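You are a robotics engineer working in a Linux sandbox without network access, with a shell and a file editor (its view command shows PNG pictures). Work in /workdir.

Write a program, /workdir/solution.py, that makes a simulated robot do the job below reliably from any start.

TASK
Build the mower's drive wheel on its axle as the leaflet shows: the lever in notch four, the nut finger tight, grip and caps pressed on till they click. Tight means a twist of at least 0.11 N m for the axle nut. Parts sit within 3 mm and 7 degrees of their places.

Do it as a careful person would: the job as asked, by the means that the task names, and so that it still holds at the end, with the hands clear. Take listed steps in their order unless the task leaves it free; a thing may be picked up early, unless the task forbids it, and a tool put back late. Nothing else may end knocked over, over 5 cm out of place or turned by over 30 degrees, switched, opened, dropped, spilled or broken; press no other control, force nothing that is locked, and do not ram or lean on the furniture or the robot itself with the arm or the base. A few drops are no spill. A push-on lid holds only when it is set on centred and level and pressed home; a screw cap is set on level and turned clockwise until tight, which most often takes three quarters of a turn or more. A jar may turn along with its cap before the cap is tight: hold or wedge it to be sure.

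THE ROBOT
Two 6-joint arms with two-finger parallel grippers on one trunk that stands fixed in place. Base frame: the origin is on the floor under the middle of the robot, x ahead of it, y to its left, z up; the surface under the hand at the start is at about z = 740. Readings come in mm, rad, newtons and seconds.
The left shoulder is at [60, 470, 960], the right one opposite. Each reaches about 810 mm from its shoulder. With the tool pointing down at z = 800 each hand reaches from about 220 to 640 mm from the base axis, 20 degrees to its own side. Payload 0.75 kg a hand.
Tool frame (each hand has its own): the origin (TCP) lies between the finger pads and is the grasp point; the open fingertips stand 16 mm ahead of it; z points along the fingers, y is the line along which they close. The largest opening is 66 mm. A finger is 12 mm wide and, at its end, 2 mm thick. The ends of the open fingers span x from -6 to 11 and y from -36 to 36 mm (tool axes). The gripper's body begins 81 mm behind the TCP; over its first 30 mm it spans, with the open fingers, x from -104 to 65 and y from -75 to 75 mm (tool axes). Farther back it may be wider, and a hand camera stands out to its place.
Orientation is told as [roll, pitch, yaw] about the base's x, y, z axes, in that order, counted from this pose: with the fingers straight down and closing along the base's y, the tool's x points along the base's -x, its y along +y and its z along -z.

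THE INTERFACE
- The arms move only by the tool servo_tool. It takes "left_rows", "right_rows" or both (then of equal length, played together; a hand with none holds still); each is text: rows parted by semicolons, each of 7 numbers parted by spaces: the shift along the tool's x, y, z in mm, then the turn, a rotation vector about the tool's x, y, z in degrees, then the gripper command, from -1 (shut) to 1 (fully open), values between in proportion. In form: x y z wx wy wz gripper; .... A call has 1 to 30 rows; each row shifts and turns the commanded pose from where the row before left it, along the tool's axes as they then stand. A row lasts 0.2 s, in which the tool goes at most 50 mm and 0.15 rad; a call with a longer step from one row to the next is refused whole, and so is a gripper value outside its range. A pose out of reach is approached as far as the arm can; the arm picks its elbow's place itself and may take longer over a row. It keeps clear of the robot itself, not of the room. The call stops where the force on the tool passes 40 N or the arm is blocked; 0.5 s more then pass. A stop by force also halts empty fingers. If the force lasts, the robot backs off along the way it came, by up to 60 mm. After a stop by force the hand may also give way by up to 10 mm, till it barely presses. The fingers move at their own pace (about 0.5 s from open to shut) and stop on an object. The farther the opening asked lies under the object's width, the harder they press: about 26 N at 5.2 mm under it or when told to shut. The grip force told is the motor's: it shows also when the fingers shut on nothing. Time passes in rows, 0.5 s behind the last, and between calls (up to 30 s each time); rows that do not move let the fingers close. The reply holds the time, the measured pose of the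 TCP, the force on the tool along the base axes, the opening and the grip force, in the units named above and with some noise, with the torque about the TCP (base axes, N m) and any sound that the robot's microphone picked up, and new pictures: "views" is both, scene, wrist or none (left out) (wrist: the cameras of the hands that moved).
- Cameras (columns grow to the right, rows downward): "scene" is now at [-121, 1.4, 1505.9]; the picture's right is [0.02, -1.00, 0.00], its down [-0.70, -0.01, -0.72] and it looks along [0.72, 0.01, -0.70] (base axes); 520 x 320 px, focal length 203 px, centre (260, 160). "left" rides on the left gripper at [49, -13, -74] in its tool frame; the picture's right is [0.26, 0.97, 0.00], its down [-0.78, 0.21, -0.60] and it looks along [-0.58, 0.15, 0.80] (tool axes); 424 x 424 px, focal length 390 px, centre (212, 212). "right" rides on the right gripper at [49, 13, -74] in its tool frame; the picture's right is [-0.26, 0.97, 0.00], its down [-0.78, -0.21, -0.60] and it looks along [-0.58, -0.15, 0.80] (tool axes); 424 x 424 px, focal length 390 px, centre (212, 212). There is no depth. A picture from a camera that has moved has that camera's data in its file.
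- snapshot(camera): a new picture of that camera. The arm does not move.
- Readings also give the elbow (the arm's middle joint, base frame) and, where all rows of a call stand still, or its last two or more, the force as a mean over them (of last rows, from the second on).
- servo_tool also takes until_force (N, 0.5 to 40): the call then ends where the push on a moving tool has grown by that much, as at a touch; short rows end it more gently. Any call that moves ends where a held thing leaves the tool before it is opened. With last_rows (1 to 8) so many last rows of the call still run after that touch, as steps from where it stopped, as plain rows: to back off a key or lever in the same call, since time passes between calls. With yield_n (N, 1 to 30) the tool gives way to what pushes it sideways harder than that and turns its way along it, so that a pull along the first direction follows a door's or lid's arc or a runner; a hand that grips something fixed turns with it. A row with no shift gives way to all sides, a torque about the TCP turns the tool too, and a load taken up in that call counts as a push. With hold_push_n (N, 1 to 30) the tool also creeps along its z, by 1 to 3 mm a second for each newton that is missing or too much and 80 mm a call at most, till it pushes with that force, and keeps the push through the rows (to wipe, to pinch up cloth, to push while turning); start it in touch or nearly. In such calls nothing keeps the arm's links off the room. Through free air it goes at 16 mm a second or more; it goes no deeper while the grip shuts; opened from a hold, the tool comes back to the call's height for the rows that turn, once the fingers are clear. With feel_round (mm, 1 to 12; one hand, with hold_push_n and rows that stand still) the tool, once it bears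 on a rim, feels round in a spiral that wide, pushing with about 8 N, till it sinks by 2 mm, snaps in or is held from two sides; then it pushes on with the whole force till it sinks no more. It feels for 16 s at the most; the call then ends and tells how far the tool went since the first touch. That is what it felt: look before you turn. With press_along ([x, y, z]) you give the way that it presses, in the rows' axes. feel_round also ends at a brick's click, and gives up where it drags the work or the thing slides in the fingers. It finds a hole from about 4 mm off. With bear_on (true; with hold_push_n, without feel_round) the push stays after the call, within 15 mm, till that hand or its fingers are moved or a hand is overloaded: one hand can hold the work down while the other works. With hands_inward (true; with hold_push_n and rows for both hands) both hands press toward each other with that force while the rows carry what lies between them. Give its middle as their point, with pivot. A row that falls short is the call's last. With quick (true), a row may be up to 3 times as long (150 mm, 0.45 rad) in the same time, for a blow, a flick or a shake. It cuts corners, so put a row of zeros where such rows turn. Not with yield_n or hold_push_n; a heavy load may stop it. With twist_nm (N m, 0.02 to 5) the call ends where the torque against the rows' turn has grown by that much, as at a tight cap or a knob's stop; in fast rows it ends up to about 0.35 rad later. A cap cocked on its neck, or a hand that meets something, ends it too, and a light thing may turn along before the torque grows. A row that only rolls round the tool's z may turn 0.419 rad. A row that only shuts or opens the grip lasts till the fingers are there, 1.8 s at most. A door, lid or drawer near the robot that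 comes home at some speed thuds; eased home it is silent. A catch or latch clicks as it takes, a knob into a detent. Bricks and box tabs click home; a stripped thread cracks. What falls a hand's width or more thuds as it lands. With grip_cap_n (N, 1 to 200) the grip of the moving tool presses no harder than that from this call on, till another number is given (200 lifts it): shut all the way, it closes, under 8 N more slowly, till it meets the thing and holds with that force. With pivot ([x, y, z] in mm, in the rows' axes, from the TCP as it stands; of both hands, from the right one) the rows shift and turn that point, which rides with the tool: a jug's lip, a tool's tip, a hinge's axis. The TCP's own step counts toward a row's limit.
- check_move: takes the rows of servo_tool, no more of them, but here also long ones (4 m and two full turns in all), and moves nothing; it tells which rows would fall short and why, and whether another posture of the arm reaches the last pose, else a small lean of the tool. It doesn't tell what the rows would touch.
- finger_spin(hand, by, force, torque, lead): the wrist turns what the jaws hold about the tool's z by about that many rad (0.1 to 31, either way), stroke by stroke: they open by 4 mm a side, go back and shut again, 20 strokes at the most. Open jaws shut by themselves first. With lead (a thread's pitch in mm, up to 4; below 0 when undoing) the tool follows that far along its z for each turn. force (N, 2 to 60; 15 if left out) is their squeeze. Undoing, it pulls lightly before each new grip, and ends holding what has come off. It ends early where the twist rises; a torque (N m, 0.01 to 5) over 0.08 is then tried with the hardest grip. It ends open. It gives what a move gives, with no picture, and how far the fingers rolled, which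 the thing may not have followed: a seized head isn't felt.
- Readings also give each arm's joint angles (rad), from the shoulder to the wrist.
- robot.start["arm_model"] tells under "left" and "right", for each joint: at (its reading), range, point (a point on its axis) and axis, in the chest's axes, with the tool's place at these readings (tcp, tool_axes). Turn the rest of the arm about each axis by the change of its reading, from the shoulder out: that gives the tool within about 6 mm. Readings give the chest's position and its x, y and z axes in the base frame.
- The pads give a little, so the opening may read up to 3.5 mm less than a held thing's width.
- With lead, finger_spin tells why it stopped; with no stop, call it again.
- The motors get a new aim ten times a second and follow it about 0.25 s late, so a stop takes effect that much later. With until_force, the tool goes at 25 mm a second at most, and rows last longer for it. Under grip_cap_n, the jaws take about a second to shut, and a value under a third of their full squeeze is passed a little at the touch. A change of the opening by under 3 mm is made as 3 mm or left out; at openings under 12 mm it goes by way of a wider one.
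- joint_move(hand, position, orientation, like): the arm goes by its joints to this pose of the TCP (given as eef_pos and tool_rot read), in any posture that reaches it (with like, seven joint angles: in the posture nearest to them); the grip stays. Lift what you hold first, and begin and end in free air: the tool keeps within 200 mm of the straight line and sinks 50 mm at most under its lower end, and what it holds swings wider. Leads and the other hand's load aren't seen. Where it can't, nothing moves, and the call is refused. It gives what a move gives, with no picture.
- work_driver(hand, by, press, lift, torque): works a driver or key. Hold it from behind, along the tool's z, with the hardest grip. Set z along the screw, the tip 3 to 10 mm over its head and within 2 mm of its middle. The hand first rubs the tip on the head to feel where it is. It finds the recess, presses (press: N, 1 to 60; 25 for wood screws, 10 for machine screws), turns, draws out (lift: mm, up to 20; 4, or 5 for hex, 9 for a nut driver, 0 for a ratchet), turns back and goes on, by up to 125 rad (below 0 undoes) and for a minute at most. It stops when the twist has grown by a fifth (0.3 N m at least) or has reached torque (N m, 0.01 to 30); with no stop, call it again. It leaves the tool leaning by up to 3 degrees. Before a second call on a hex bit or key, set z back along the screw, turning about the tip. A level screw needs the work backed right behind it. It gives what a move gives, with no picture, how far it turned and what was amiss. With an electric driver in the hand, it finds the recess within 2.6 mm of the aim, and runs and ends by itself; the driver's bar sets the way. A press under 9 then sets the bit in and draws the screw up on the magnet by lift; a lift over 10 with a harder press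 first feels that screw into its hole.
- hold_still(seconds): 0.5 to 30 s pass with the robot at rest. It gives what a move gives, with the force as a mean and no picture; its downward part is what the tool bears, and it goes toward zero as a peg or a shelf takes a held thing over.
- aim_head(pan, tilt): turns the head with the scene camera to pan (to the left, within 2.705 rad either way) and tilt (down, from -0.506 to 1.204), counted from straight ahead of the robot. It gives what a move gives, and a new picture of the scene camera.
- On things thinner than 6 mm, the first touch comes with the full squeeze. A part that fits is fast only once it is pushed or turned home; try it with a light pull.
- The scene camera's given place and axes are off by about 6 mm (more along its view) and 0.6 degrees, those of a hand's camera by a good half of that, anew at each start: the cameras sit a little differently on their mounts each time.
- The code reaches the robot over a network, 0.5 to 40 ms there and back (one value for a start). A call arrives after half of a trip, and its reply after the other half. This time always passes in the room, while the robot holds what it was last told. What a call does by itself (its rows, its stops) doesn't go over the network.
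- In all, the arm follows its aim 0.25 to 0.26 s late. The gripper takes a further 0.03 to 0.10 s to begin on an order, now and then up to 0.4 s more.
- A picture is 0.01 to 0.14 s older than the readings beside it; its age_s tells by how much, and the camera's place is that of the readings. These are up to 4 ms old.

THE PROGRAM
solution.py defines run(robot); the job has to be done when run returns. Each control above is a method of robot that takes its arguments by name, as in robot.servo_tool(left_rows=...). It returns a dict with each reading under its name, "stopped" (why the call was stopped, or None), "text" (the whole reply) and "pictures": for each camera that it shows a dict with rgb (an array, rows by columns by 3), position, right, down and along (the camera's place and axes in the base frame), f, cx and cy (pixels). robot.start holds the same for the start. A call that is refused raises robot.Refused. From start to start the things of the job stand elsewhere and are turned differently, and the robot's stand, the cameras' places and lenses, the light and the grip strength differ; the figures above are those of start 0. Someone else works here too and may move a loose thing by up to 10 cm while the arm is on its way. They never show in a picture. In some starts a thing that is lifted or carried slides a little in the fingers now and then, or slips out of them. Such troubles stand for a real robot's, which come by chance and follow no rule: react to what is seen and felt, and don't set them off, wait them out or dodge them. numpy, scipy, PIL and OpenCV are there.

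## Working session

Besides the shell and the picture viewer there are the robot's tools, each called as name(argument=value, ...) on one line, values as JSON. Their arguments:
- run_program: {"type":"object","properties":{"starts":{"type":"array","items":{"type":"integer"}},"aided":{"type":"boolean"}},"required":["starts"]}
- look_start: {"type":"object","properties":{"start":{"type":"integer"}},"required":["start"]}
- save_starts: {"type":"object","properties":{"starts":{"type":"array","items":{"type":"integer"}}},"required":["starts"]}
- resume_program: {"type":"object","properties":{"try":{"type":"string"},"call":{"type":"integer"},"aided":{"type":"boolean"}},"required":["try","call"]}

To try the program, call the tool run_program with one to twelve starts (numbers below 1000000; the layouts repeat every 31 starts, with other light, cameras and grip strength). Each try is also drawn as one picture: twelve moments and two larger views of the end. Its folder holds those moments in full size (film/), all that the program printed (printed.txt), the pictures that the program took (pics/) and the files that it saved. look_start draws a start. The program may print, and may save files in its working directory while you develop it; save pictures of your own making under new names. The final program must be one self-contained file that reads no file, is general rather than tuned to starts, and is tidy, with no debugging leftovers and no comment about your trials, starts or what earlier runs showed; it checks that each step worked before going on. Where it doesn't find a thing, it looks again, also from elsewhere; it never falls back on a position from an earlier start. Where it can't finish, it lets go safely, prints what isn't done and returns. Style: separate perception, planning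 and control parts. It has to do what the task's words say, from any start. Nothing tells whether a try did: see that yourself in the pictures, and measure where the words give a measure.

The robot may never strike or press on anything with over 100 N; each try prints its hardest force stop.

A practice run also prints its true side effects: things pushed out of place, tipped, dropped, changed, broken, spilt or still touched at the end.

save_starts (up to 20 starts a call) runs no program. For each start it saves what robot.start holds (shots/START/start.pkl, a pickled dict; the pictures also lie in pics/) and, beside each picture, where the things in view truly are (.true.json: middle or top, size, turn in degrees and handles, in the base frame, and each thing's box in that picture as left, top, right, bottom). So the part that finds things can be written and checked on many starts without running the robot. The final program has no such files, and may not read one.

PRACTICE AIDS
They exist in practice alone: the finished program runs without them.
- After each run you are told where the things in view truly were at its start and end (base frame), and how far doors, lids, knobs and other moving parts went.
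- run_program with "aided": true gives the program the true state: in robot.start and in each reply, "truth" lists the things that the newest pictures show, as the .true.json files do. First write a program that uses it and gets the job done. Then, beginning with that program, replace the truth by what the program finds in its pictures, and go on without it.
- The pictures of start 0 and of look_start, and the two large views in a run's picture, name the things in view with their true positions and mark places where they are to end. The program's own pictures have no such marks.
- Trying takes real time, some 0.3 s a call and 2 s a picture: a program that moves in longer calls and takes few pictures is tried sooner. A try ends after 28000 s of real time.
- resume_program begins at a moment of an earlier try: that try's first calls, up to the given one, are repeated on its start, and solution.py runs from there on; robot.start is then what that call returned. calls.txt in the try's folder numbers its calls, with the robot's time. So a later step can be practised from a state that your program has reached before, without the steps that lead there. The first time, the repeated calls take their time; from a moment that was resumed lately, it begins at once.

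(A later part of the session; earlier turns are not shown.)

```bash
cd /workdir && cat src/00_head.py src/14_things.py
```

```text
"""Builds the mower's drive wheel on its axle, step by step as the leaflet shows.

Units are mm, rad and N. Poses are 4 x 4 matrices. The parts of this file:
geometry, shapes, perception, planning, control, and the job itself.
"""
import math
import re
from contextlib import suppress
from dataclasses import dataclass, field, replace
from functools import cache, cached_property, partial

import cv2
import numpy as np
from numpy.lib.stride_tricks import sliding_window_view
from scipy.linalg import block_diag
from scipy.spatial import ConvexHull, cKDTree

TABLE = 740.0
TURN = 2 * math.pi
UP = np.array([0.0, 0.0, 1.0])
HANDS = ("left", "right")


# ====================================================================== geometry

def norm(v):
    return float(np.linalg.norm(v))


def unit(v):
    v = np.asarray(v, float)
    return v / np.maximum(np.linalg.norm(v, axis=-1, keepdims=True), 1e-12)


def wrap(angle, period=TURN):
    return (angle + period / 2) % period - period / 2


def rotation(vector):
    return cv2.Rodrigues(np.array(vector, float))[0]


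def rotvec(R):
    skew = np.array([R[2, 1] - R[1, 2], R[0, 2] - R[2, 0], R[1, 0] - R[0, 1]]) / 2
    sine, cosine = norm(skew), (np.trace(R) - 1) / 2
    if sine < 1e-4 and cosine < 0:
        return cv2.Rodrigues(np.ascontiguousarray(R))[0].ravel()
    return skew * (math.atan2(sine, cosine) / sine if sine > 1e-12 else 1.0)


def turn_about(axis, angle):
    """Rotations about a coordinate axis, for one angle or an array of them."""
    i, j = (axis + 1) % 3, (axis + 2) % 3
    R = np.zeros(np.shape(angle) + (3, 3))
    R[..., axis, axis] = 1
    R[..., i, i] = R[..., j, j] = np.cos(angle)
    R[..., j, i] = np.sin(angle)
    R[..., i, j] = -R[..., j, i]
    return R


turn_x, turn_y, turn_z = (partial(turn_about, axis) for axis in range(3))


def pose(position=(0, 0, 0), R=np.eye(3)):
    T = np.zeros(np.broadcast_shapes(np.shape(position)[:-1], R.shape[:-2]) + (4, 4))
    T[..., :3, :3], T[..., :3, 3], T[..., 3, 3] = R, position, 1
    return T


def inverse(T):
    return pose(-T[:3, :3].T @ T[:3, 3], T[:3, :3].T)


def carry(T, points):
    shift = T[..., None, :3, 3] if T.ndim > 2 else T[:3, 3]
    return np.asarray(points, float) @ np.swapaxes(T[..., :3, :3], -1, -2) + shift


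def nudged(T, step):
    """T shifted by step[:3] and turned about its own origin by step[3:]."""
    return pose(T[:3, 3] + step[:3], rotation(step[3:]) @ T[:3, :3])


def offset(T, origin):
    """The step that takes the pose origin to T."""
    return np.r_[T[:3, 3] - origin[:3, 3], rotvec(T[:3, :3] @ origin[:3, :3].T)]


def shifted(T, shift):
    return pose(T[..., :3, 3] + shift, T[..., :3, :3])


def heading(T):
    return math.atan2(T[1, 0], T[0, 0])


def levelled(T):
    return pose(T[:3, 3], turn_z(heading(T)))


def angle_between(a, b):
    return math.acos(min(1.0, max(-1.0, float(unit(a) @ unit(b)))))


def tilt_of(T):
    return angle_between(T[:3, 2], UP)


def swing(a, b):
    """The shortest rotation that takes direction a to direction b."""
    return rotation(unit(np.cross(a, b)) * angle_between(a, b))


def arc(radius, first, last, count, centre=(0, 0)):
    angles = np.radians(np.linspace(first, last, count))
    return np.c_[np.cos(angles), np.sin(angles)] * radius + centre


def grid(*axes):
    """All combinations of the values on some axes, as one flat array per axis."""
    return [values.ravel() for values in np.meshgrid(*axes, indexing="ij")]


# ====================================================================== the things of the job

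# The fixture's frame: origin on the table under the axle, x toward the middle notch.
PLATE_TOP, PEG_TOP, SHAFT_STEP, SHAFT_TOP, SHOULDER, AXLE_TOP, SHAFT_X = 18.0, 27.1, 51.6, 57.6, 80.0, 95.2, -42.0
PLATE = np.vstack([arc(119.8, -33.7, 33.7, 9), arc(14.0, 42.2, 114.5, 6, (78.4, 71.0)),
                   arc(25.9, 114.5, 245.5, 13, (-48.1, 0)), arc(14.0, -114.5, -42.2, 6, (78.4, -71.0))])
FOOT = oblong(-91.9, 52.2, -61.9, 61.9)
PEGS = arc(107.9, -40, 40, 6)
FIXTURE = Shape(
    Slab(PLATE, 14.5, PLATE_TOP), Slab(FOOT, 0, 5.7, underside=False),
    *(Turned([(4.95, PLATE_TOP), (4.95, 24.7), (3.4, PEG_TOP), (0, PEG_TOP)], peg) for peg in PEGS),
    Turned([(6.2, PLATE_TOP), (6.2, 78.7), (4.9, SHOULDER), (4.9, 93.5), (3.65, AXLE_TOP), (0, AXLE_TOP)]),
    Turned([(5.9, PLATE_TOP), (5.9, 50.2), (4.4, SHAFT_STEP), (4.4, 56.4), (3.5, SHAFT_TOP), (0, SHAFT_TOP)],
           (SHAFT_X, 0), faint=(0,)),
    Turned([(13.7, PLATE_TOP), (13.7, 25.5), (10.5, 25.5), (10.5, PLATE_TOP)], (SHAFT_X, 0), faint=(3,)))
FIXTURE_BULK = [Block(PLATE, PLATE_TOP), Block(FOOT, 10), Round(6.3, AXLE_TOP), Round(6, SHAFT_TOP, (SHAFT_X, 0)),
                Round(13.8, 25.5, (SHAFT_X, 0)), *(Round(5, PEG_TOP, peg) for peg in PEGS)]
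# Beside the fixture stand the leaflet's board and, far to the right, the things of another job.
SURROUNDINGS = [Block(oblong(-230, 230, 275, 450), 275), Block(oblong(620, 1200, -250, 450), 90)]
OWN_STAND = [Block(oblong(-300, 187, -650, 650), 836), Round(65, 1020, (60, 470)), Round(65, 1020, (60, -470))]

OPENING = 66.0
# Cross sections of a finger in the tool's frame: z, the span of x, and the span of y outside the opening.
FINGER = ((16.3, -1.9, 8.2, 0, 1.8), (-40, -21.6, 19.6, 5.2, 25.7), (-50, -25, 23.5, 6, 27), (-62, -25, 23.5, 7, 27))


def finger_shape(opening):
    return Shape(*(Wedge([(x, side * (opening / 2 + y), z) for z, x0, x1, y0, y1 in FINGER
                          for x in (x0, x1) for y in (y0, y1)]) for side in (-1, 1)))


@dataclass(eq=False)
class Kind:
    """A kind of part. Its frame has the origin in the middle of its underside as built in, and z along its bore."""
    name: str
    shape: Shape
    radius: float
    height: float
    level: float              # the height of the edges that show best from above
    tint: tuple               # least and most red, least and most blue, against the table's colour
    width: float              # across the place where it is held
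    low: float                # how far down the fingertips may come
    at: float = 0.0           # where along x it is held
    sides: int = 0            # from how many sides it can be held; 0 for any
    period: float = 0.0       # the least turn about z after which it looks the same; 0 if it is round
    reversible: bool = False
    bulk: list = None

    def __post_init__(self):
        self.bulk = self.bulk or [Round(self.radius, self.height)]

    @property
    def keyed(self):
        return self.period == TURN


@dataclass(eq=False)
class Rest:
    """A way for a part to lie on the table: `frame` is its pose above a point of the table."""
    kind: Kind
    frame: np.ndarray
    shape: Shape
    level: float
    period: float
    bulk: list
    stays: bool = False       # the bulk is a stand's, which stays when the part is taken


def ring(radius, bore, height, chamfer=0.0):
    top = [(radius, height), (bore, height)]
    if chamfer:
        top = [(radius, height - chamfer), (radius - chamfer, height), (bore + chamfer, height), (bore, height - chamfer)]
    return Shape(Turned([(radius, 0), *top, (bore, 0), (radius, 0)], faint=(len(top) + 2,)))


def teeth(count, flank):
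    tooth = np.array([(r, -half) for r, half in flank] + list(flank[::-1]))
    return np.vstack([tooth @ turn_z(TURN * i / count)[:2, :2].T for i in range(count)])


GREY, BRASS = (0.05, 0.45, -0.1, 0.35), (0.2, 0.8, -1.2, -0.2)
LEVER_POST, LEVER_THICKNESS = 133.3, 7.6
LEVER = Kind(
    "height lever",
    Shape(Slab(np.vstack([arc(14.05, 40, 320, 17), arc(9.05, -90, 90, 9, (133.7, 0))]), 0, LEVER_THICKNESS, [(0, 0, 6.5)]),
          Turned([(4.4, LEVER_THICKNESS), (4.4, 24.9), (3.6, 25.7), (0, 25.7)], (LEVER_POST, 0))),
    143, 26, 7.6, GREY, width=18.1, low=1.0, at=20, sides=2, period=TURN,
    bulk=[Round(14, 7.6), Block(oblong(0, 143, -9, 9), 7.6), Round(4.5, 26, (LEVER_POST, 0))])
LEVER_BY_POST = replace(LEVER, width=8.8, low=11, at=LEVER_POST, sides=0)
BUSHING = Kind("bronze bushing", ring(9.87, 6.17, 15.9, 0.7), 10, 16, 16, BRASS, width=20, low=8.5, reversible=True)
SHIELD = Kind(
    "dust shield",
    Shape(Slab(arc(57.1, 0, 352.5, 48), 0, 2, [(SHAFT_X, 0, 10.45), (0, 0, 6.55)]),
          Turned([(10.65, 2), (10.65, 14.6), (6.55, 14.6), (6.55, 0)], faint=(3,))),
    57, 15, 2, GREY, width=21.5, low=4.5, period=TURN, bulk=[Round(57, 2), Round(10.8, 15)])
GRIP = Kind(
    "lever grip",
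    Shape(Turned([(4.4, 19), (4.4, 1.2), (5.6, 0), (10, 0), (11.05, 1.05), (11.05, 24), (7, 28.2), (0, 28.2)], faint=(0,))),
    11, 28, 26, (0.15, 0.8, -2, -0.1), width=22, low=9)
BEARING = Kind(
    "ball bearing",
    Shape(Turned([(13.8, 0), (13.8, 8.5), (11.9, 8.5), (8.85, 8.5), (6.55, 8.5), (6.55, 0), (13.8, 0)], faint=(6,))),
    14, 8.7, 8.5, (0.35, 0.9, -0.1, 0.3), width=28, low=3.5, reversible=True)
BRONZE_WASHER = Kind("bronze washer", ring(11.85, 6.45, 2.9), 12, 3, 3, BRASS, width=24, low=-1.5, reversible=True)
SLEEVE = Kind("spacer sleeve", ring(8.4, 6.45, 19.7), 8.5, 20, 20, (0, 0.33, -0.1, 0.3), width=17, low=9, reversible=True)
GEAR = Kind(
    "pinion gear", Shape(Slab(teeth(14, [(11.3, 1.3), (13.85, 1.25), (15.6, 0.45)]), 0, 13.9, [(0, 0, 6.2)])),
    15.7, 14, 14, GREY, width=31, low=4, period=TURN / 14, reversible=True)
PINION_CAP = Kind(
    "pinion cap", Shape(Turned([(4.5, 6), (4.5, 0), (8.5, 0), (8.5, 7.4), (7.85, 8.5), (0, 8.5)], faint=(0,))),
    8.5, 8.4, 8, (-0.6, 0.2, 0.3, 1.2), width=17, low=1.8)
WHEEL = Kind(
    "drive wheel",
    Shape(Turned([(87, 0), (93, 6), (93, 34), (87, 41), (61.5, 41), (58, 41), (58, 33), (18.65, 33), (18.65, 45),
                  (14.1, 45), (14.1, 39), (8.9, 39), (8.9, 0)], faint=(0, 1, 2, 3, 12))),
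    94, 46, 41, GREY, width=37.3, low=37, bulk=[Round(94, 42, inner=57), Round(94, 35), Round(18.7, 45.5)])
STEEL_WASHER = Kind("steel washer", ring(10.75, 5.65, 2.25), 11, 2.3, 2, GREY, width=22, low=-1, reversible=True)
NUT = Kind("axle nut", Shape(Slab(arc(9.6, 0, 300, 6), 0, 9.8, [(0, 0, 5.25)])), 9.8, 10, 10, BRASS,
           width=17, low=1.5, sides=6, period=TURN / 6, reversible=True)
HUB_CAP = Kind(
    "hub cap", Shape(Turned([(19, 30), (19, 0), (22.9, 0), (22.9, 33.6), (19.9, 36.7), (0, 36.7)], faint=(0,))),
    23, 37, 35, (0.7, 3, -0.4, 0.5), width=46, low=23)


@cache
def upright(kind):
    return Rest(kind, np.eye(4), kind.shape, kind.level, kind.period, kind.bulk)


@cache
def on_side(kind):
    frame = pose((-kind.height / 2, 0, kind.radius), turn_y(math.pi / 2))
    bulk = [Block(oblong(-kind.height / 2, kind.height / 2, -kind.radius, kind.radius), 2 * kind.radius)]
    return Rest(kind, frame, Shape(*kind.shape.solids, frame=frame), kind.radius + 2, TURN, bulk)


def on_stand(kind, neck, peg):
    seat = 14.0
    stand = Turned([(16.9, -seat), (16.9, 3.3 - seat), (neck, 3.3 - seat), (neck, 0), (peg, 0), (peg, 3.7),
                    (peg - 1.05, 5), (0, 5)], faint=(4,))
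    frame = pose(seat * UP)
    return Rest(kind, frame, Shape(stand, *kind.shape.solids, frame=frame), seat + kind.height, 0.0,
                [Round(17, 3.5), Round(neck, seat + 5)], stays=True)


LAID_OUT = [upright(kind) for kind in (WHEEL, SHIELD, LEVER, HUB_CAP, BEARING, GEAR, BUSHING, SLEEVE, PINION_CAP, NUT)]
LAID_OUT += [on_side(GRIP), on_stand(BRONZE_WASHER, 8.1, 5.65), on_stand(STEEL_WASHER, 7.45, 4.7)]


def ways_to_lie(kinds):
    """How parts may lie that have been moved or have fallen."""
    rests = [rest for rest in LAID_OUT if rest.kind in kinds]
    rests += [upright(kind) for kind in (GRIP, BRONZE_WASHER, STEEL_WASHER) if kind in kinds]
    return rests + [on_side(kind) for kind in (BUSHING, SLEEVE, HUB_CAP) if kind in kinds]


@dataclass(eq=False)
class Step:
    """One part of the leaflet, with its seat in the fixture's frame."""
    kind: Kind
    seat: np.ndarray
    ledges: tuple             # the heights of its underside at which it meets something unless it is well centred
    key: float = None         # the height at which it meets something unless it is turned right
    tamp: float = None        # the opening with which the fingertips can press it home
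    short: float = 0.0        # how far above its seat the fingers let it go
    tight: bool = False       # it goes home only under pressure
    clicks: bool = False

    @property
    def depth(self):
        return self.ledges[0] - self.seat[2, 3]


NOTCH_FOUR = turn_z(math.radians(-16))
THREAD_PITCH, FLAT = 1.5, TURN / 6
ON_AXLE, ON_SHAFT = (AXLE_TOP, SHOULDER), (SHAFT_TOP, SHAFT_STEP)
STEPS = [
    Step(LEVER, pose((0, 0, PLATE_TOP), NOTCH_FOUR), ON_AXLE, key=PEG_TOP),
    Step(BUSHING, pose((SHAFT_X, 0, PLATE_TOP)), ON_SHAFT, tamp=14, short=6, tight=True),
    Step(SHIELD, pose((0, 0, 26)), ON_AXLE, key=34),
    Step(GRIP, pose(NOTCH_FOUR @ (LEVER_POST, 0, 26)), (44,), tamp=0, short=1.5, tight=True, clicks=True),
    Step(BEARING, pose((0, 0, 41)), ON_AXLE, tamp=19, short=34, tight=True),
    Step(BRONZE_WASHER, pose((SHAFT_X, 0, 34)), ON_SHAFT, tamp=16, short=1),
    Step(SLEEVE, pose((0, 0, 50)), ON_AXLE, short=1),
    Step(GEAR, pose((SHAFT_X, 0, 37)), ON_SHAFT),
    Step(PINION_CAP, pose((SHAFT_X, 0, SHAFT_STEP)), (SHAFT_TOP,), tamp=0, short=1.5, tight=True, clicks=True),
    Step(WHEEL, pose((0, 0, 30.3)), (AXLE_TOP, 70), key=45),
    Step(BEARING, pose((0, 0, 70)), ON_AXLE, tamp=18, short=5, tight=True),
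    Step(STEEL_WASHER, pose((0, 0, 80)), (AXLE_TOP,), tamp=14, short=12.5),
    Step(NUT, pose((0, 0, 82.4)), (AXLE_TOP,), short=10),
    Step(HUB_CAP, pose((0, 0, 64)), (75,), tamp=0, short=2, tight=True, clicks=True),
]
```

```bash
cd /workdir && sed -n 1,330p src/70_job.py
```

```text
# ====================================================================== control: handling the parts

class Lost(Trouble):
    """A part has to be looked for, beginning at `near`."""

    def __init__(self, message, near):
        super().__init__(message)
        self.near = np.array([near[0], near[1], TABLE])


class Hand:
    """An arm while it handles one part."""

    def __init__(self, scout, side, kind):
        self.scout, self.bench, self.rig, self.kind = scout, scout.bench, scout.rig, kind
        self.arm = scout.use(side)
        self.held = None

    @property
    def part_pose(self):
        return self.arm.tool @ self.held

    def grips(self):
        return -5 < self.arm.width - self.kind.width < 3.5

    def check_grip(self):
        if not self.grips():
            where, self.held = self.part_pose[:3, 3], None
            raise Lost(f"the {self.kind.name} is not in the fingers, which stand at {self.arm.width:.0f} mm", where)

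    def must(self, done):
        if not done:
            if self.held is not None:
                self.check_grip()
            raise Trouble(f"the {self.arm.side} arm was stopped: {self.arm.stop}")

    def widest(self, tool):
        """The widest opening that there is room for at a pose."""
        for opening in (OPENING, 56, 46):
            if opening > self.kind.width + 12 and clearance(tool[None], *hand_points(opening), self.bench.obstacles())[0] > 5:
                return opening
        return min(OPENING, self.kind.width + 12)

    def lower(self, goal, over):
        """Brings the fingertips down to a pose from `over` above it, and lines them up on the way."""
        arm, tip = self.arm, np.array([3.15, 0, 16.3])
        self.must(arm.slide(shifted(goal, over * UP), 8))
        if over > 14:
            self.must(arm.slide(shifted(goal, 7 * UP), 4))
        arm.line_up(tip, carry(goal, tip), 1.0)
        for _ in range(3):
            self.must(arm.dip(tip, carry(goal, tip)[2]))
            note("    lower", offset(arm.tool, goal)[:3], arm.load)  #D
            if abs(carry(arm.tool, tip)[2] - carry(goal, tip)[2]) < 1.0 or arm.load > 6:
                break

    def take(self, T, tool):
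        """Shuts the fingers, with the tool at this pose, on a part that lies at T."""
        arm, kind = self.arm, self.kind
        lowest = carry(tool, hand_points(kind.width)[0])[:, 2].min()
        arm.set_opening(kind.width + 2 * FINGER_GAP)
        self.lower(shifted(tool, max(0, TABLE + 0.1 - lowest) * UP), max(8, min(25, kind.height - kind.low + 5)))
        self.shut(T)
        note("  shut", kind.name, arm.width, "off", offset(self.held, inverse(tool) @ T) * (1, 1, 1, 57, 57, 57))  #D

    def shut(self, T):
        self.arm.set_opening(0)
        self.held = inverse(self.arm.tool) @ T
        self.held[1, 3] -= carry(self.held, (self.kind.at, 0, self.kind.low))[1]

    def pick(self, part, move):
        arm = self.arm
        hover = shifted(part.pose @ move.frame @ move.grasp, 40 * UP)
        arm.opening = self.widest(hover)
        self.scout.travel(arm, arm.linkage.joints(hover), picture=True)
        if not self.bench.confirm(part, arm.view(), 22):
            self.bench.remove(part)
            raise Lost(f"the {self.kind.name} is not where it was", part.middle)
        part.failed_grasps.append((arm.side, hover[:3, :3]))
        self.take(part.pose @ move.frame, part.pose @ move.frame @ move.grasp)
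        self.bench.remove(part, taken=self.grips())
        self.check_grip()
        self.must(arm.slide(shifted(arm.tool, 7 * UP), 3, free=False))
        self.must(arm.slide(shifted(arm.tool, 30 * UP), 8, picture=True))
        self.look()

    def look(self):
        """Sees how the part sits in the fingers now."""
        self.check_grip()
        view = self.arm.view()
        fit = fit_held(view, self.kind, view.tool @ self.held, [(FIXTURE, self.bench.fixture.pose)])
        note("  held", round(fit.support, 2), fit.count, self.arm.width, offset(inverse(view.tool) @ fit.pose, self.held) * (1, 1, 1, 57, 57, 57))  #D
        show(view, [(self.kind.shape, fit.pose), (FIXTURE, self.bench.fixture.pose)])  #D
        keep('held', view, self.kind, view.tool @ self.held, self.bench, self.rig)  #D
        if fit.support > 0.35:
            self.held = inverse(view.tool) @ fit.pose
        return view

    def bring(self, target, lift):
        """Carries the part to `lift` above the target; returns the target as it is turned to suit the arm."""
        for _ in range(3):
            turned = best_turn(self.arm.linkage, self.kind, target, self.held, self.bench.obstacles(), lift)
            if turned is None:
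                raise Trouble(f"the {self.kind.name} sits askew in the fingers")
            before, arm = self.held, self.arm
            over = shifted(turned, lift * UP) @ inverse(self.held)
            climb = over[2, 3] - arm.tool[2, 3]
            if self.kind is WHEEL and climb > 10 and held_out(arm.linkage, over) > held_out(arm.linkage, arm.tool):
                self.rise(climb + 5)
            try:
                self.scout.travel(arm, arm.linkage.joints(over), held_points(self.kind, self.held), picture=True)
            finally:
                self.check_grip()
            view = self.look()
            change = offset(self.held, before)
            if norm(change[:3]) < 4 and angle_between(self.held[:3, 2], before[:3, 2]) < 0.07:
                break
        if not self.kind.keyed:
            turned = turned @ pose(R=turn_z(rotvec(turned[:3, :3].T @ self.part_pose[:3, :3])[2]))
        return turned, view

    def release(self):
        self.arm.relax()
        self.arm.set_opening(self.kind.width + 8)
        self.held = None

    def rise(self, by):
        self.must(self.arm.slide(shifted(self.arm.tool, by * UP), 8))

    def rise_over(self, height):
        """Goes straight up till the fingers, and what they hold, are above this height."""
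        points = hand_points(self.arm.opening)[0] if self.held is None else held_points(self.kind, self.held)
        self.rise(max(5, TABLE + height - carry(self.arm.tool, points)[:, 2].min()))

    def set_down(self, target, rest):
        """Puts the part on the table, to be taken anew."""
        arm = self.arm
        goal = self.bring(target, 25)[0] @ inverse(self.held)
        self.must(arm.slide(shifted(goal, 5 * UP), 6))
        self.must(arm.slide(shifted(goal, -1.5 * UP), 2.5, free=False))
        place = self.part_pose
        self.release()
        self.rise(40)
        arm.opening = self.widest(arm.tool)
        arm.play([], 2, picture=True)
        part = Part(rest, place if rest.frame[2, 2] > 0.5 else pose(
            carry(place, (0, 0, self.kind.height / 2)), turn_z(math.atan2(place[1, 2], place[0, 2]))))
        self.bench.parts.append(part)
        if not self.bench.confirm(part, arm.view(), 22):
            self.bench.remove(part)
            raise Lost(f"the {self.kind.name} is not where it was put", part.middle)

    def back_off(self):
        """Frees the hand after something went wrong; what it holds goes back on the table."""
        self.arm.relax()
        if self.held is None or not self.grips():
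            self.held = None
            self.arm.set_opening(max(self.arm.width, self.kind.width) + 8)
            self.rise_over(AXLE_TOP + 10)
            return
        self.rise_over(AXLE_TOP + 10)
        self.look()
        kind = LEVER if self.kind is LEVER_BY_POST else self.kind
        for rest in [upright(kind)] + [on_side(kind)] * (kind is GRIP):
            place = spare_place(self.arm.linkage, self.bench, rest, self.held)
            if place is not None:
                self.set_down(place, rest)
                return
        raise Trouble(f"there is nowhere to put the {self.kind.name}")

    def let_go(self):
        """Lowers what the hand holds till it bears on something, and leaves it there; returns that place."""
        arm = self.arm
        arm.relax()
        for _ in range(40 * (self.held is not None)):
            before = arm.tool[2, 3]
            if not arm.slide(shifted(arm.tool, -8 * UP), 3, free=False) or arm.tool[2, 3] > before - 2.5:
                break
        place = arm.tool[:3, 3]
        self.release()
        arm.slide(shifted(arm.tool, 50 * UP), 8)
        return place


class Fitter(Hand):
    """An arm while it builds in the part of one step. Heights count from the table."""

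    def __init__(self, scout, side, step):
        super().__init__(scout, side, step.kind)
        self.step, self.seat = step, None

    @property
    def height(self):
        return self.part_pose[2, 3] - TABLE

    @property
    def home(self):
        return self.step.seat[2, 3]

    def tool_for(self, height, turn=0.0):
        """The tool's pose with the part on its shaft's axis at this height."""
        return shifted(self.seat @ pose(R=turn_z(turn)), (height - self.home) * UP) @ inverse(self.held)

    def report(self, tag):  #D
        note("  " + tag, round(self.height, 1), offset(self.part_pose, self.seat) * (1, 1, 1, 57, 57, 57), np.array(self.rig.reading[self.arm.side + "_contact_force"]), self.arm.width, self.rig.reading["clock"])  #D
        peek(self)  #D

    def approach(self):
        """Brings the part over its shaft."""
        bench, step = self.bench, self.step
        seat, view = self.bring(bench.fixture.pose @ bench.seat(step), step.depth + 18)
        fixture = bench.sight_fixture(view, step, [(self.kind.shape, view.tool @ self.held)])
        self.seat = pose(carry(fixture, bench.seat(step)[:3, 3]), seat[:3, :3])
        self.must(self.arm.slide(self.tool_for(step.ledges[0] + 9), 4))

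    def retake(self, tool):
        """Takes a part that is on its shaft but not in its seat, and frees it."""
        arm, bench, step = self.arm, self.bench, self.step
        T = levelled(bench.fixture.pose @ bench.built[step])
        arm.opening = self.kind.width + 2 * FINGER_GAP
        self.scout.travel(arm, arm.linkage.joints(shifted(tool, max(25, TABLE + step.ledges[0] + 10 - T[2, 3]) * UP)))
        self.take(T, tool)
        self.look()
        del bench.built[step]
        self.seat = bench.fixture.pose @ bench.seat(step)
        if not self.kind.keyed:
            self.seat = pose(self.seat[:3, 3], T[:3, :3])
        elif abs(wrap(heading(self.seat) - heading(self.part_pose))) > 0.5:
            raise Trouble(f"the {self.kind.name} is turned far from its place")
        if step.key and self.height < step.key + 3:
            self.must(arm.slide(shifted(arm.tool, (step.key + 3 - self.height) * UP), 3, free=False))
        self.wiggle(self.height + 3, 0.05 if self.kind.keyed else 0.3)
        self.look()

    def pass_ledge(self, ledge):
        """Lowers the part past a ledge: by sight first, then by feel."""
        arm, free = self.arm, ledge == self.step.ledges[0]
        turn = (lambda: wrap(heading(self.seat) - heading(self.part_pose))) if self.kind.keyed else None
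        for attempt in range(6):
            if self.height < ledge - 1.8:
                return
            if attempt:
                self.must(arm.slide(self.tool_for(ledge + 7), 4, free=False, picture=True))
                self.look()
            self.must(arm.slide(self.tool_for(ledge + 3.5), 4, free=free))
            arm.line_up(self.held[:3, 3], (*self.seat[:2, 3], TABLE + ledge), 0.6, turn, rounds=6 if free else 2)
            self.must(arm.dip(self.held[:3, 3], TABLE + ledge - 4, free=False))
            self.report("dipped %d" % ledge)  #D
            if self.height > ledge - 1.8:
                self.must(arm.slide(self.tool_for(ledge - 3), 1.5, free=False))
                self.report("slid")  #D
            if self.height > ledge - 1.8 and attempt:
                arm.feel(2 + 0.5 * attempt)
                self.look()
                self.report("felt")  #D
        if self.height > ledge - 1.8:
            raise Trouble(f"the {self.kind.name} does not go onto its shaft")

    def wiggle(self, height, angle):
        """Turns the part to and fro while it bears lightly on its way to this height."""
        start = self.height
        turns = angle * np.sin(np.linspace(0, 1.5 * TURN, 25)[1:]) * np.linspace(1, 0.6, 24)
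        heights = np.interp(range(24), (0, 3, 23), (start, height, height))
        self.must(self.arm.follow(self.arm.linkage.joints(np.array(list(map(self.tool_for, heights, turns))), LEAST_BEND), free=False))
        self.report("wiggled")  #D

    def thread(self):
        """Takes the part down its shaft, as far as it goes without force."""
        arm, step = self.arm, self.step
        for ledge in step.ledges:
            self.pass_ledge(ledge)
        if step.key:
            if self.height > step.key + 2:
                self.must(arm.slide(self.tool_for(step.key + 1), 4, free=False))
            self.wiggle(max(self.home, min(self.height, step.key) - 2.5), 0.05)
        goal, stalls = self.home + step.short, 0
        while self.height > goal + 1 and stalls < 2:
            before = self.height
            if stalls and not self.kind.keyed:
                self.wiggle(max(goal - 1.5, before - 6), 0.15)
            else:
                self.must(arm.slide(self.tool_for(max(goal - 1.5, before - 8)), 3, free=False))
                self.report("down")  #D
            stalls = stalls + 1 if self.height > before - 2.5 else 0

    def fit_on(self):
        """Takes the held part from over its shaft as far down as it goes, and the hand away."""
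        step, bench = self.step, self.bench
        self.thread()
        if self.kind.keyed and self.height > step.key + 10:
            raise Trouble(f"the {self.kind.name} sticks {self.height - self.home:.0f} mm above its seat")
        if self.kind is WHEEL:
            self.arm.press(self.tool_for(self.height), self.held[:3, 3], 20)
        height, turn = self.height, heading(self.part_pose) - heading(bench.fixture.pose)
        self.release()
        bench.built[step] = pose((*bench.seat(step)[:2, 3], height), turn_z(turn))
        self.rise_over(max(step.ledges[0], height + self.kind.height) + 10)


class Tamper(Hand):
    """An arm while it presses a part home with its fingertips."""

    def __init__(self, scout, side, step):
        super().__init__(scout, side, step.kind)
        self.step = step

    def get_over(self, axes, tip):
        """Brings the fingertips over the part; returns the middle of its top and the level way to the axle."""
        arm, bench, step = self.arm, self.bench, self.step
        top = np.r_[bench.seat(step)[:2, 3], bench.built[step][2, 3] + self.kind.height]
        over = np.r_[top[:2], max(top[2] + 20, step.ledges[0] + 10)]
        arm.opening = self.kind.width + 8 if step.tamp else 0
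        self.scout.travel(arm, arm.linkage.joints(pose(carry(bench.fixture.pose, over), axes) @ pose(-tip)), picture=True)
        fixture = bench.sight_fixture(arm.view(), step)
        return carry(fixture, top), fixture[:3, :3] @ unit(-top * (1, 1, 0))

    def press_home(self, axes, tip):
        """The grip sits beyond the plate's edge, so it is pressed toward the axle too, lest the lever tips."""
        arm, step, clicks = self.arm, self.step, self.rig.clicks
        top, inward = self.get_over(axes, tip)
        inward = inward * (self.kind is GRIP)
        tool = pose(top + 2 * inward, axes) @ pose(-tip)
        above = 4 + self.kind.radius * math.sin(tilt_of(self.bench.built[step]))
        self.must(arm.slide(shifted(tool, (above + 6) * UP), 6))
        self.must(arm.slide(shifted(tool, above * UP), 3))
        arm.line_up(tip, carry(tool, tip), 0.7)
        if carry(arm.tool, tip)[2] < top[2] + above - 2.5:
            self.must(arm.dip(tip, top[2] + above))
```

```bash
cd /workdir && sed -n 330,646p src/70_job.py
```

```text
            self.must(arm.dip(tip, top[2] + above))
        arm.set_opening(step.tamp)
        if arm.width > step.tamp + 3:
            raise Trouble(f"the fingers have caught the {self.kind.name} instead of coming down on it")
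        for _ in range(12):
            before = carry(arm.tool, tip)[2]
            self.must(arm.slide(shifted(tool, (before - 6 - top[2]) * UP), 3, free=False))
            note("  tamp", carry(arm.tool, tip) - top, arm.load, arm.width, arm.side, "lean", round(57 * math.asin(tool[2, 0])))  #D
            if arm.load > 4.5 or carry(arm.tool, tip)[2] > before - 1.5:
                break
        arm.press(tool, tip, 35, lambda: self.rig.clicks > clicks, 0.4 * inward - UP)
        note("  tamped", carry(arm.tool, tip)[2] - self.kind.height - TABLE, step.seat[2, 3])  #D
        arm.relax()
        self.rise(4)
        if step.tamp:
            arm.set_opening(self.kind.width + 8)
        self.rise_over(max(step.ledges[0], step.seat[2, 3] + self.kind.height) + 10)


class Screwer(Hand):
    """An arm while it turns the nut down, stroke by stroke. Headings fall as the nut turns clockwise."""

    PROOF, FIRM = 0.15, 0.24

    def __init__(self, scout, step, sweep):
        super().__init__(scout, sweep.side, NUT)
        self.step, self.sweep = step, sweep
        self.nut = levelled(self.bench.fixture.pose @ self.bench.built[step])
        self.grasp = grasp(NUT, 0.0, sweep.lean)

    @property
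    def height(self):
        return self.nut[2, 3] - TABLE

    @property
    def turn(self):
        """The heading of the tool, counted as the sweep counts it."""
        middle = (self.sweep.first + self.sweep.last) / 2
        return middle + wrap(heading(self.arm.tool @ inverse(self.grasp)) - middle)

    def tool_at(self, turn, rise=0.0):
        return pose(self.nut[:3, 3] + rise * UP, turn_z(turn)) @ self.grasp

    def swing_to(self, goal, rises, pace, **options):
        """Swings the tool round the axle, while its height over the nut goes from the one rise to the other."""
        start = self.turn
        tools = [self.tool_at(start + (goal - start) * share, np.interp(share, (0, 1), rises))
                 for share in eased(abs(goal - start), pace)]
        return self.arm.follow(self.arm.linkage.joints(np.array(tools), LEAST_BEND), **options)

    def see_nut(self, trust):
        """Takes the nut's turn from the picture, and its place with this much trust."""
        view = self.arm.view()
        fit = fit_nut(view, self.nut, self.bench.bodies(self.step))
        note("    nut", round(fit.support, 2), fit.count, offset(fit.pose, self.nut) * (1, 1, 1, 57, 57, 57), fit.pose[2, 3] - TABLE)  #D
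        show(view, [(NUT.shape, fit.pose)])  #D
        truth(self.rig, NUT.name)  #D
        if fit.support > DOUBTFUL:
            turn = heading(self.nut) + wrap(heading(fit.pose) - heading(self.nut), FLAT)
            self.nut = pose(self.nut[:3, 3] + trust * (fit.pose - self.nut)[:3, 3], turn_z(turn))
        self.bench.built[self.step] = inverse(self.bench.fixture.pose) @ self.nut

    def flat_before(self, turn):
        """The nearest heading, not beyond this one by much, at which the fingers lie on the nut's flats."""
        return min(turn, turn + 0.2 - (turn + 0.2 - heading(self.nut)) % FLAT)

    def get_over(self):
        arm, bench = self.arm, self.bench
        arm.opening = Sweep.OPENING
        self.scout.travel(arm, arm.linkage.joints(self.tool_at(self.flat_before(self.sweep.first), 24)), picture=True)
        self.nut[:2, 3] = bench.sight_fixture(arm.view(), self.step)[:2, 3]
        self.see_nut(0.5)
        self.must(self.swing_to(self.flat_before(self.sweep.first), (24, 14), 0.14))

    def take_flats(self):
        arm, tip = self.arm, fingertip(self.sweep.lean)[0]
        start = self.flat_before(self.sweep.first)
        rise = carry(arm.tool, tip)[2] - carry(self.tool_at(start), tip)[2]
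        self.must(self.swing_to(start, (rise, max(rise, 1.0) if rise > 5 else 1.0), 0.14))
        for spare in (0, 1.5, 3):
            goal = self.tool_at(start, spare)
            if rise > 5 or spare or norm((carry(arm.tool, tip) - carry(goal, tip))[:2]) > 2:
                self.lower(goal, 8 if rise > 5 else 3)
            elif carry(arm.tool, tip)[2] > carry(goal, tip)[2] + 1:
                self.must(arm.dip(tip, carry(goal, tip)[2]))
            arm.set_opening(0)
            if self.grips():
                return
            arm.set_opening(Sweep.OPENING)
        raise Trouble("the fingers do not get hold of the nut on the axle")

    def stroke(self, most, pace, twist):
        """Turns the nut by `most`, or till the sweep ends or the twist is reached.

        Returns how far the picture shows it to have turned, and whether it held the twist.
        """
        arm, start, was = self.arm, self.turn, heading(self.nut)
        angle, drop = min(most, start - self.sweep.last), THREAD_PITCH / TURN
        self.swing_to(start - angle, (-2.5, -2.5 - drop * angle), pace, free=False, twist_nm=twist)
        turned, stop = max(0.0, start - self.turn), arm.stop
        note("  stroke", round(57.3 * start), round(57.3 * turned), twist, self.rig.reading[arm.side + "_wrist_torque"], np.array(self.rig.reading[arm.side + "_contact_force"]), arm.width, self.height)  #D
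        arm.relax()
        arm.opening = Sweep.OPENING
        arm.play([], 3, picture=True)
        self.nut = pose(self.nut[:3, 3] - drop * turned * UP, turn_z(start - turned))
        self.see_nut(0.35)
        return turned - (turned + 0.35 + heading(self.nut) - was) % FLAT + 0.35, "torque" in (stop or "")

    def tighten(self):
        """Whether the nut has come to stand fast against a twist that is more than enough.

        The last strokes are short, so that a nut which stays behind doesn't look like one that has turned.
        """
        self.get_over()
        proven, stands, last_stretch, top = False, 0, 0.0, self.height
        for count in range(80):
            self.take_flats()
            nearly_home = self.height < self.step.seat[2, 3] + 1.6
            if proven or stands or last_stretch > 1.5 * TURN:
                advance, held = self.stroke(0.55, 0.04, self.FIRM if proven else self.PROOF)
            else:
                advance, held = self.stroke(TURN, 0.08 if nearly_home else 0.13, self.PROOF)
            proven = nearly_home and (held or proven and advance < 0.4)
            stands = stands + 1 if advance < 0.15 else 0
            last_stretch += advance * nearly_home
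            note("    advance", round(57.3 * advance), stands, proven)  #D
            if stands >= (2 if proven else 4) or count == 14 and self.height > top - 2.5:
                break
        self.rise_over(AXLE_TOP + 12)
        return proven and stands >= 2


# ====================================================================== the job

def misfit(step, seat, found):
    """What is wrong with how a part sits; None if nothing is."""
    if found[2, 3] - seat[2, 3] > 2.5:
        return f"stands {found[2, 3] - seat[2, 3]:.0f} mm above its seat"
    if tilt_of(found) > 0.09:
        return "sits cocked"
    if step.kind.keyed and abs(wrap(heading(found) - heading(seat))) > 0.08:
        return "is turned from its place"
    return None


def can_be_driven(step, found):
    """Whether a part is so far on its shaft that pressing or screwing takes it home."""
    if step.tight or step.kind is NUT:
        return found[2, 3] < step.ledges[-1] - 1.5 and tilt_of(found) < (0.35 if step.tight else 0.15)
    return step.tamp is not None


class Job:
    """Takes the leaflet's steps in their order, and checks each before it goes on."""

    def __init__(self, robot):
        self.rig = Rig(robot)
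        self.scout, self.hand = Scout(self.rig), None
        self.linkages = [arm.linkage for arm in self.rig.arms.values()]

    @property
    def bench(self):
        return self.scout.bench

    def survey(self):
        self.scout.find_fixture()
        self.scout.hunt(self.scout.calibrate("left") + self.scout.calibrate("right"))

    def plan(self, step, parts, keep_off=()):
        plans = [(part, next_move(self.linkages, self.bench, part, step, keep_off)) for part in parts]
        plans = [(part, move) for part, move in plans if move]
        if not plans:
            raise Trouble(f"there is no way to take the {step.kind.name}" if parts else f"the {step.kind.name} is not found")
        part, move = min(plans, key=lambda plan: plan[1].cost)
        note(step.kind.name, move.side, "cost", round(move.cost, 1), "lean", np.degrees(math.asin(move.grasp[2, 0])).round(), "via", None if move.rest is None else move.target[:3, 3])  #D
        return part, move

    def shift(self, part, move):
        self.hand = Hand(self.scout, move.side, move.hold)
        self.hand.pick(part, move)
        self.hand.set_down(move.target, move.rest)

    def clear_way(self, step, *stops):
        """Moves aside the parts that this step's part would cover or hem in, at its seat or at other poses."""
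        bench = self.bench
        coming = [bulk.placed(T) for T in (bench.fixture.pose @ bench.seat(step), *stops) for bulk in step.kind.bulk]
        for part in list(bench.parts):
            if part.kind is not step.kind and in_the_way(self.linkages, bench, part, coming):
                later = next(later for later in STEPS if later.kind is part.kind and later not in bench.built)
                self.shift(*self.plan(later, [part], coming))

    def fetch(self, step):
        """Brings a step's part over its shaft, by way of other places on the table if need be."""
        self.clear_way(step)
        for _ in range(4):
            part, move = self.plan(step, [part for part in self.bench.parts if part.kind is step.kind])
            if move.rest is None:
                self.hand = Fitter(self.scout, move.side, step)
                self.hand.pick(part, move)
                self.hand.approach()
                return
            if step.kind is WHEEL:
                self.clear_way(step, move.target)
            self.shift(part, move)
        raise Trouble(f"the {step.kind.name} does not come within reach of its seat")

    def retake(self, step, tried):
        choice = second_grasp(self.linkages, self.bench, step, tried)
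        if choice is None:
            raise Trouble(f"there is no way to take the {step.kind.name} on its shaft")
        self.hand = Fitter(self.scout, choice[0], step)
        self.hand.retake(choice[1])

    def tamp(self, step):
        choice = tamping_pose(self.linkages, self.bench, step, self.scout.busy)
        if choice is None:
            raise Trouble(f"there is no way to press the {step.kind.name}")
        self.hand = Tamper(self.scout, choice[0], step)
        self.hand.press_home(*choice[1:])

    def screw(self, step, tried):
        sweep = best_sweep(self.linkages, self.bench, step, tried)
        if sweep is None:
            raise Trouble("there is no way to turn the nut")
        note("  sweep", sweep.side, np.degrees([sweep.lean, sweep.first, sweep.last]))  #D
        tried.append(sweep)
        self.hand = Screwer(self.scout, step, sweep)
        return self.hand.tighten()

    def free_hand(self):
        """Gets the working hand empty and clear; returns the place where a part was lost on the way, if any."""
        hand, self.hand, near = self.hand, None, None
        for _ in range(3 * (hand is not None)):
            try:
                hand.back_off()
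                return near
            except Lost as lost:
                near = lost.near
            except Trouble as trouble:
                print(trouble)
        return hand and np.r_[hand.let_go()[:2], TABLE]

    def recover(self, step, troubles):
        """Frees the hand, and finds again whatever is no longer known to be anywhere.

        The more has gone wrong, the more it takes to believe that the part is on its shaft.
        """
        bench, near = self.bench, self.free_hand()
        near = getattr(troubles[-1], "near", None) if near is None else near
        seat = carry(bench.fixture.pose, bench.seat(step)[:3, 3] * (1, 1, 0))
        if step in bench.built or step.kind in bench.missing() and (near is None or norm(near - seat) < 40):
            self.scout.inspect(step, min(SURE, DOUBTFUL + 0.05 * len(troubles)))
        if bench.missing():
            self.scout.hunt(near=seat if near is None else near)

    def build(self, step):
        """Works at one step till its part is seen in its seat, and has clicked or is tight if it is to."""
        bench, clicks = self.bench, self.rig.clicks
        closings, sweeps, troubles, drives = [], [], [], 0
        for _ in range(10):
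            try:
                self.hand = None
                if step not in bench.built:
                    self.fetch(step)
                elif drives >= 3 or not can_be_driven(step, bench.built[step]):
                    self.retake(step, closings)
                if self.hand:
                    closings.append(self.hand.arm.tool[:3, 1])
                    self.hand.fit_on()
                    drives = 0
                drives += 1
                fast = step.kind is not NUT or self.screw(step, sweeps)
                if step.tamp is not None and (drives > 1 or step.tight and not (step.clicks and self.rig.clicks > clicks)):
                    self.tamp(step)
                self.hand = None
                self.scout.inspect(step, FAINT + 0.05)
                if step not in bench.built:
                    raise Trouble(f"the {step.kind.name} does not show on its shaft")
                fault = misfit(step, bench.seat(step), bench.built[step])
                if not fault and step.clicks and self.rig.clicks == clicks and drives < 3:
                    fault = "has not clicked"
                if not fault and fast:
                    bench.built[step] = pose(bench.seat(step)[:3, 3], turn_z(heading(bench.built[step])))
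                    return
                print(f"the {step.kind.name} {fault or 'is not tight yet'}")
            except Trouble as trouble:
                print(trouble)
                troubles.append(trouble)
                with suppress(Trouble):
                    self.recover(step, troubles)
        raise Trouble(f"the {step.kind.name} could not be seated")

    def withdraw(self):
        """Lets go of whatever is held, and takes the hands away."""
        with suppress(Trouble, self.rig.robot.Refused):
            self.free_hand()
        with suppress(Trouble, self.rig.robot.Refused):
            self.scout.use(None)


def run(robot):
    job, left = Job(robot), list(STEPS)
    job = resumed(robot) or job  #D
    left = [step for step in STEPS[:LAST] if not job.bench or step not in job.bench.built]  #D
    try:
        if not job.bench:  #D
            job.survey()  #D
        #F job.survey()
        while left:
            job.hand = None  #D
            checkpoint(job, left[0].kind.name)  #D
            job.build(left[0])
            left.pop(0)
    except (Trouble, robot.Refused) as trouble:
        print(f"Stopping: {trouble}")
    job.withdraw()
    print("Not done: " + ", ".join(step.kind.name for step in left) if left else "The wheel is built.")
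```

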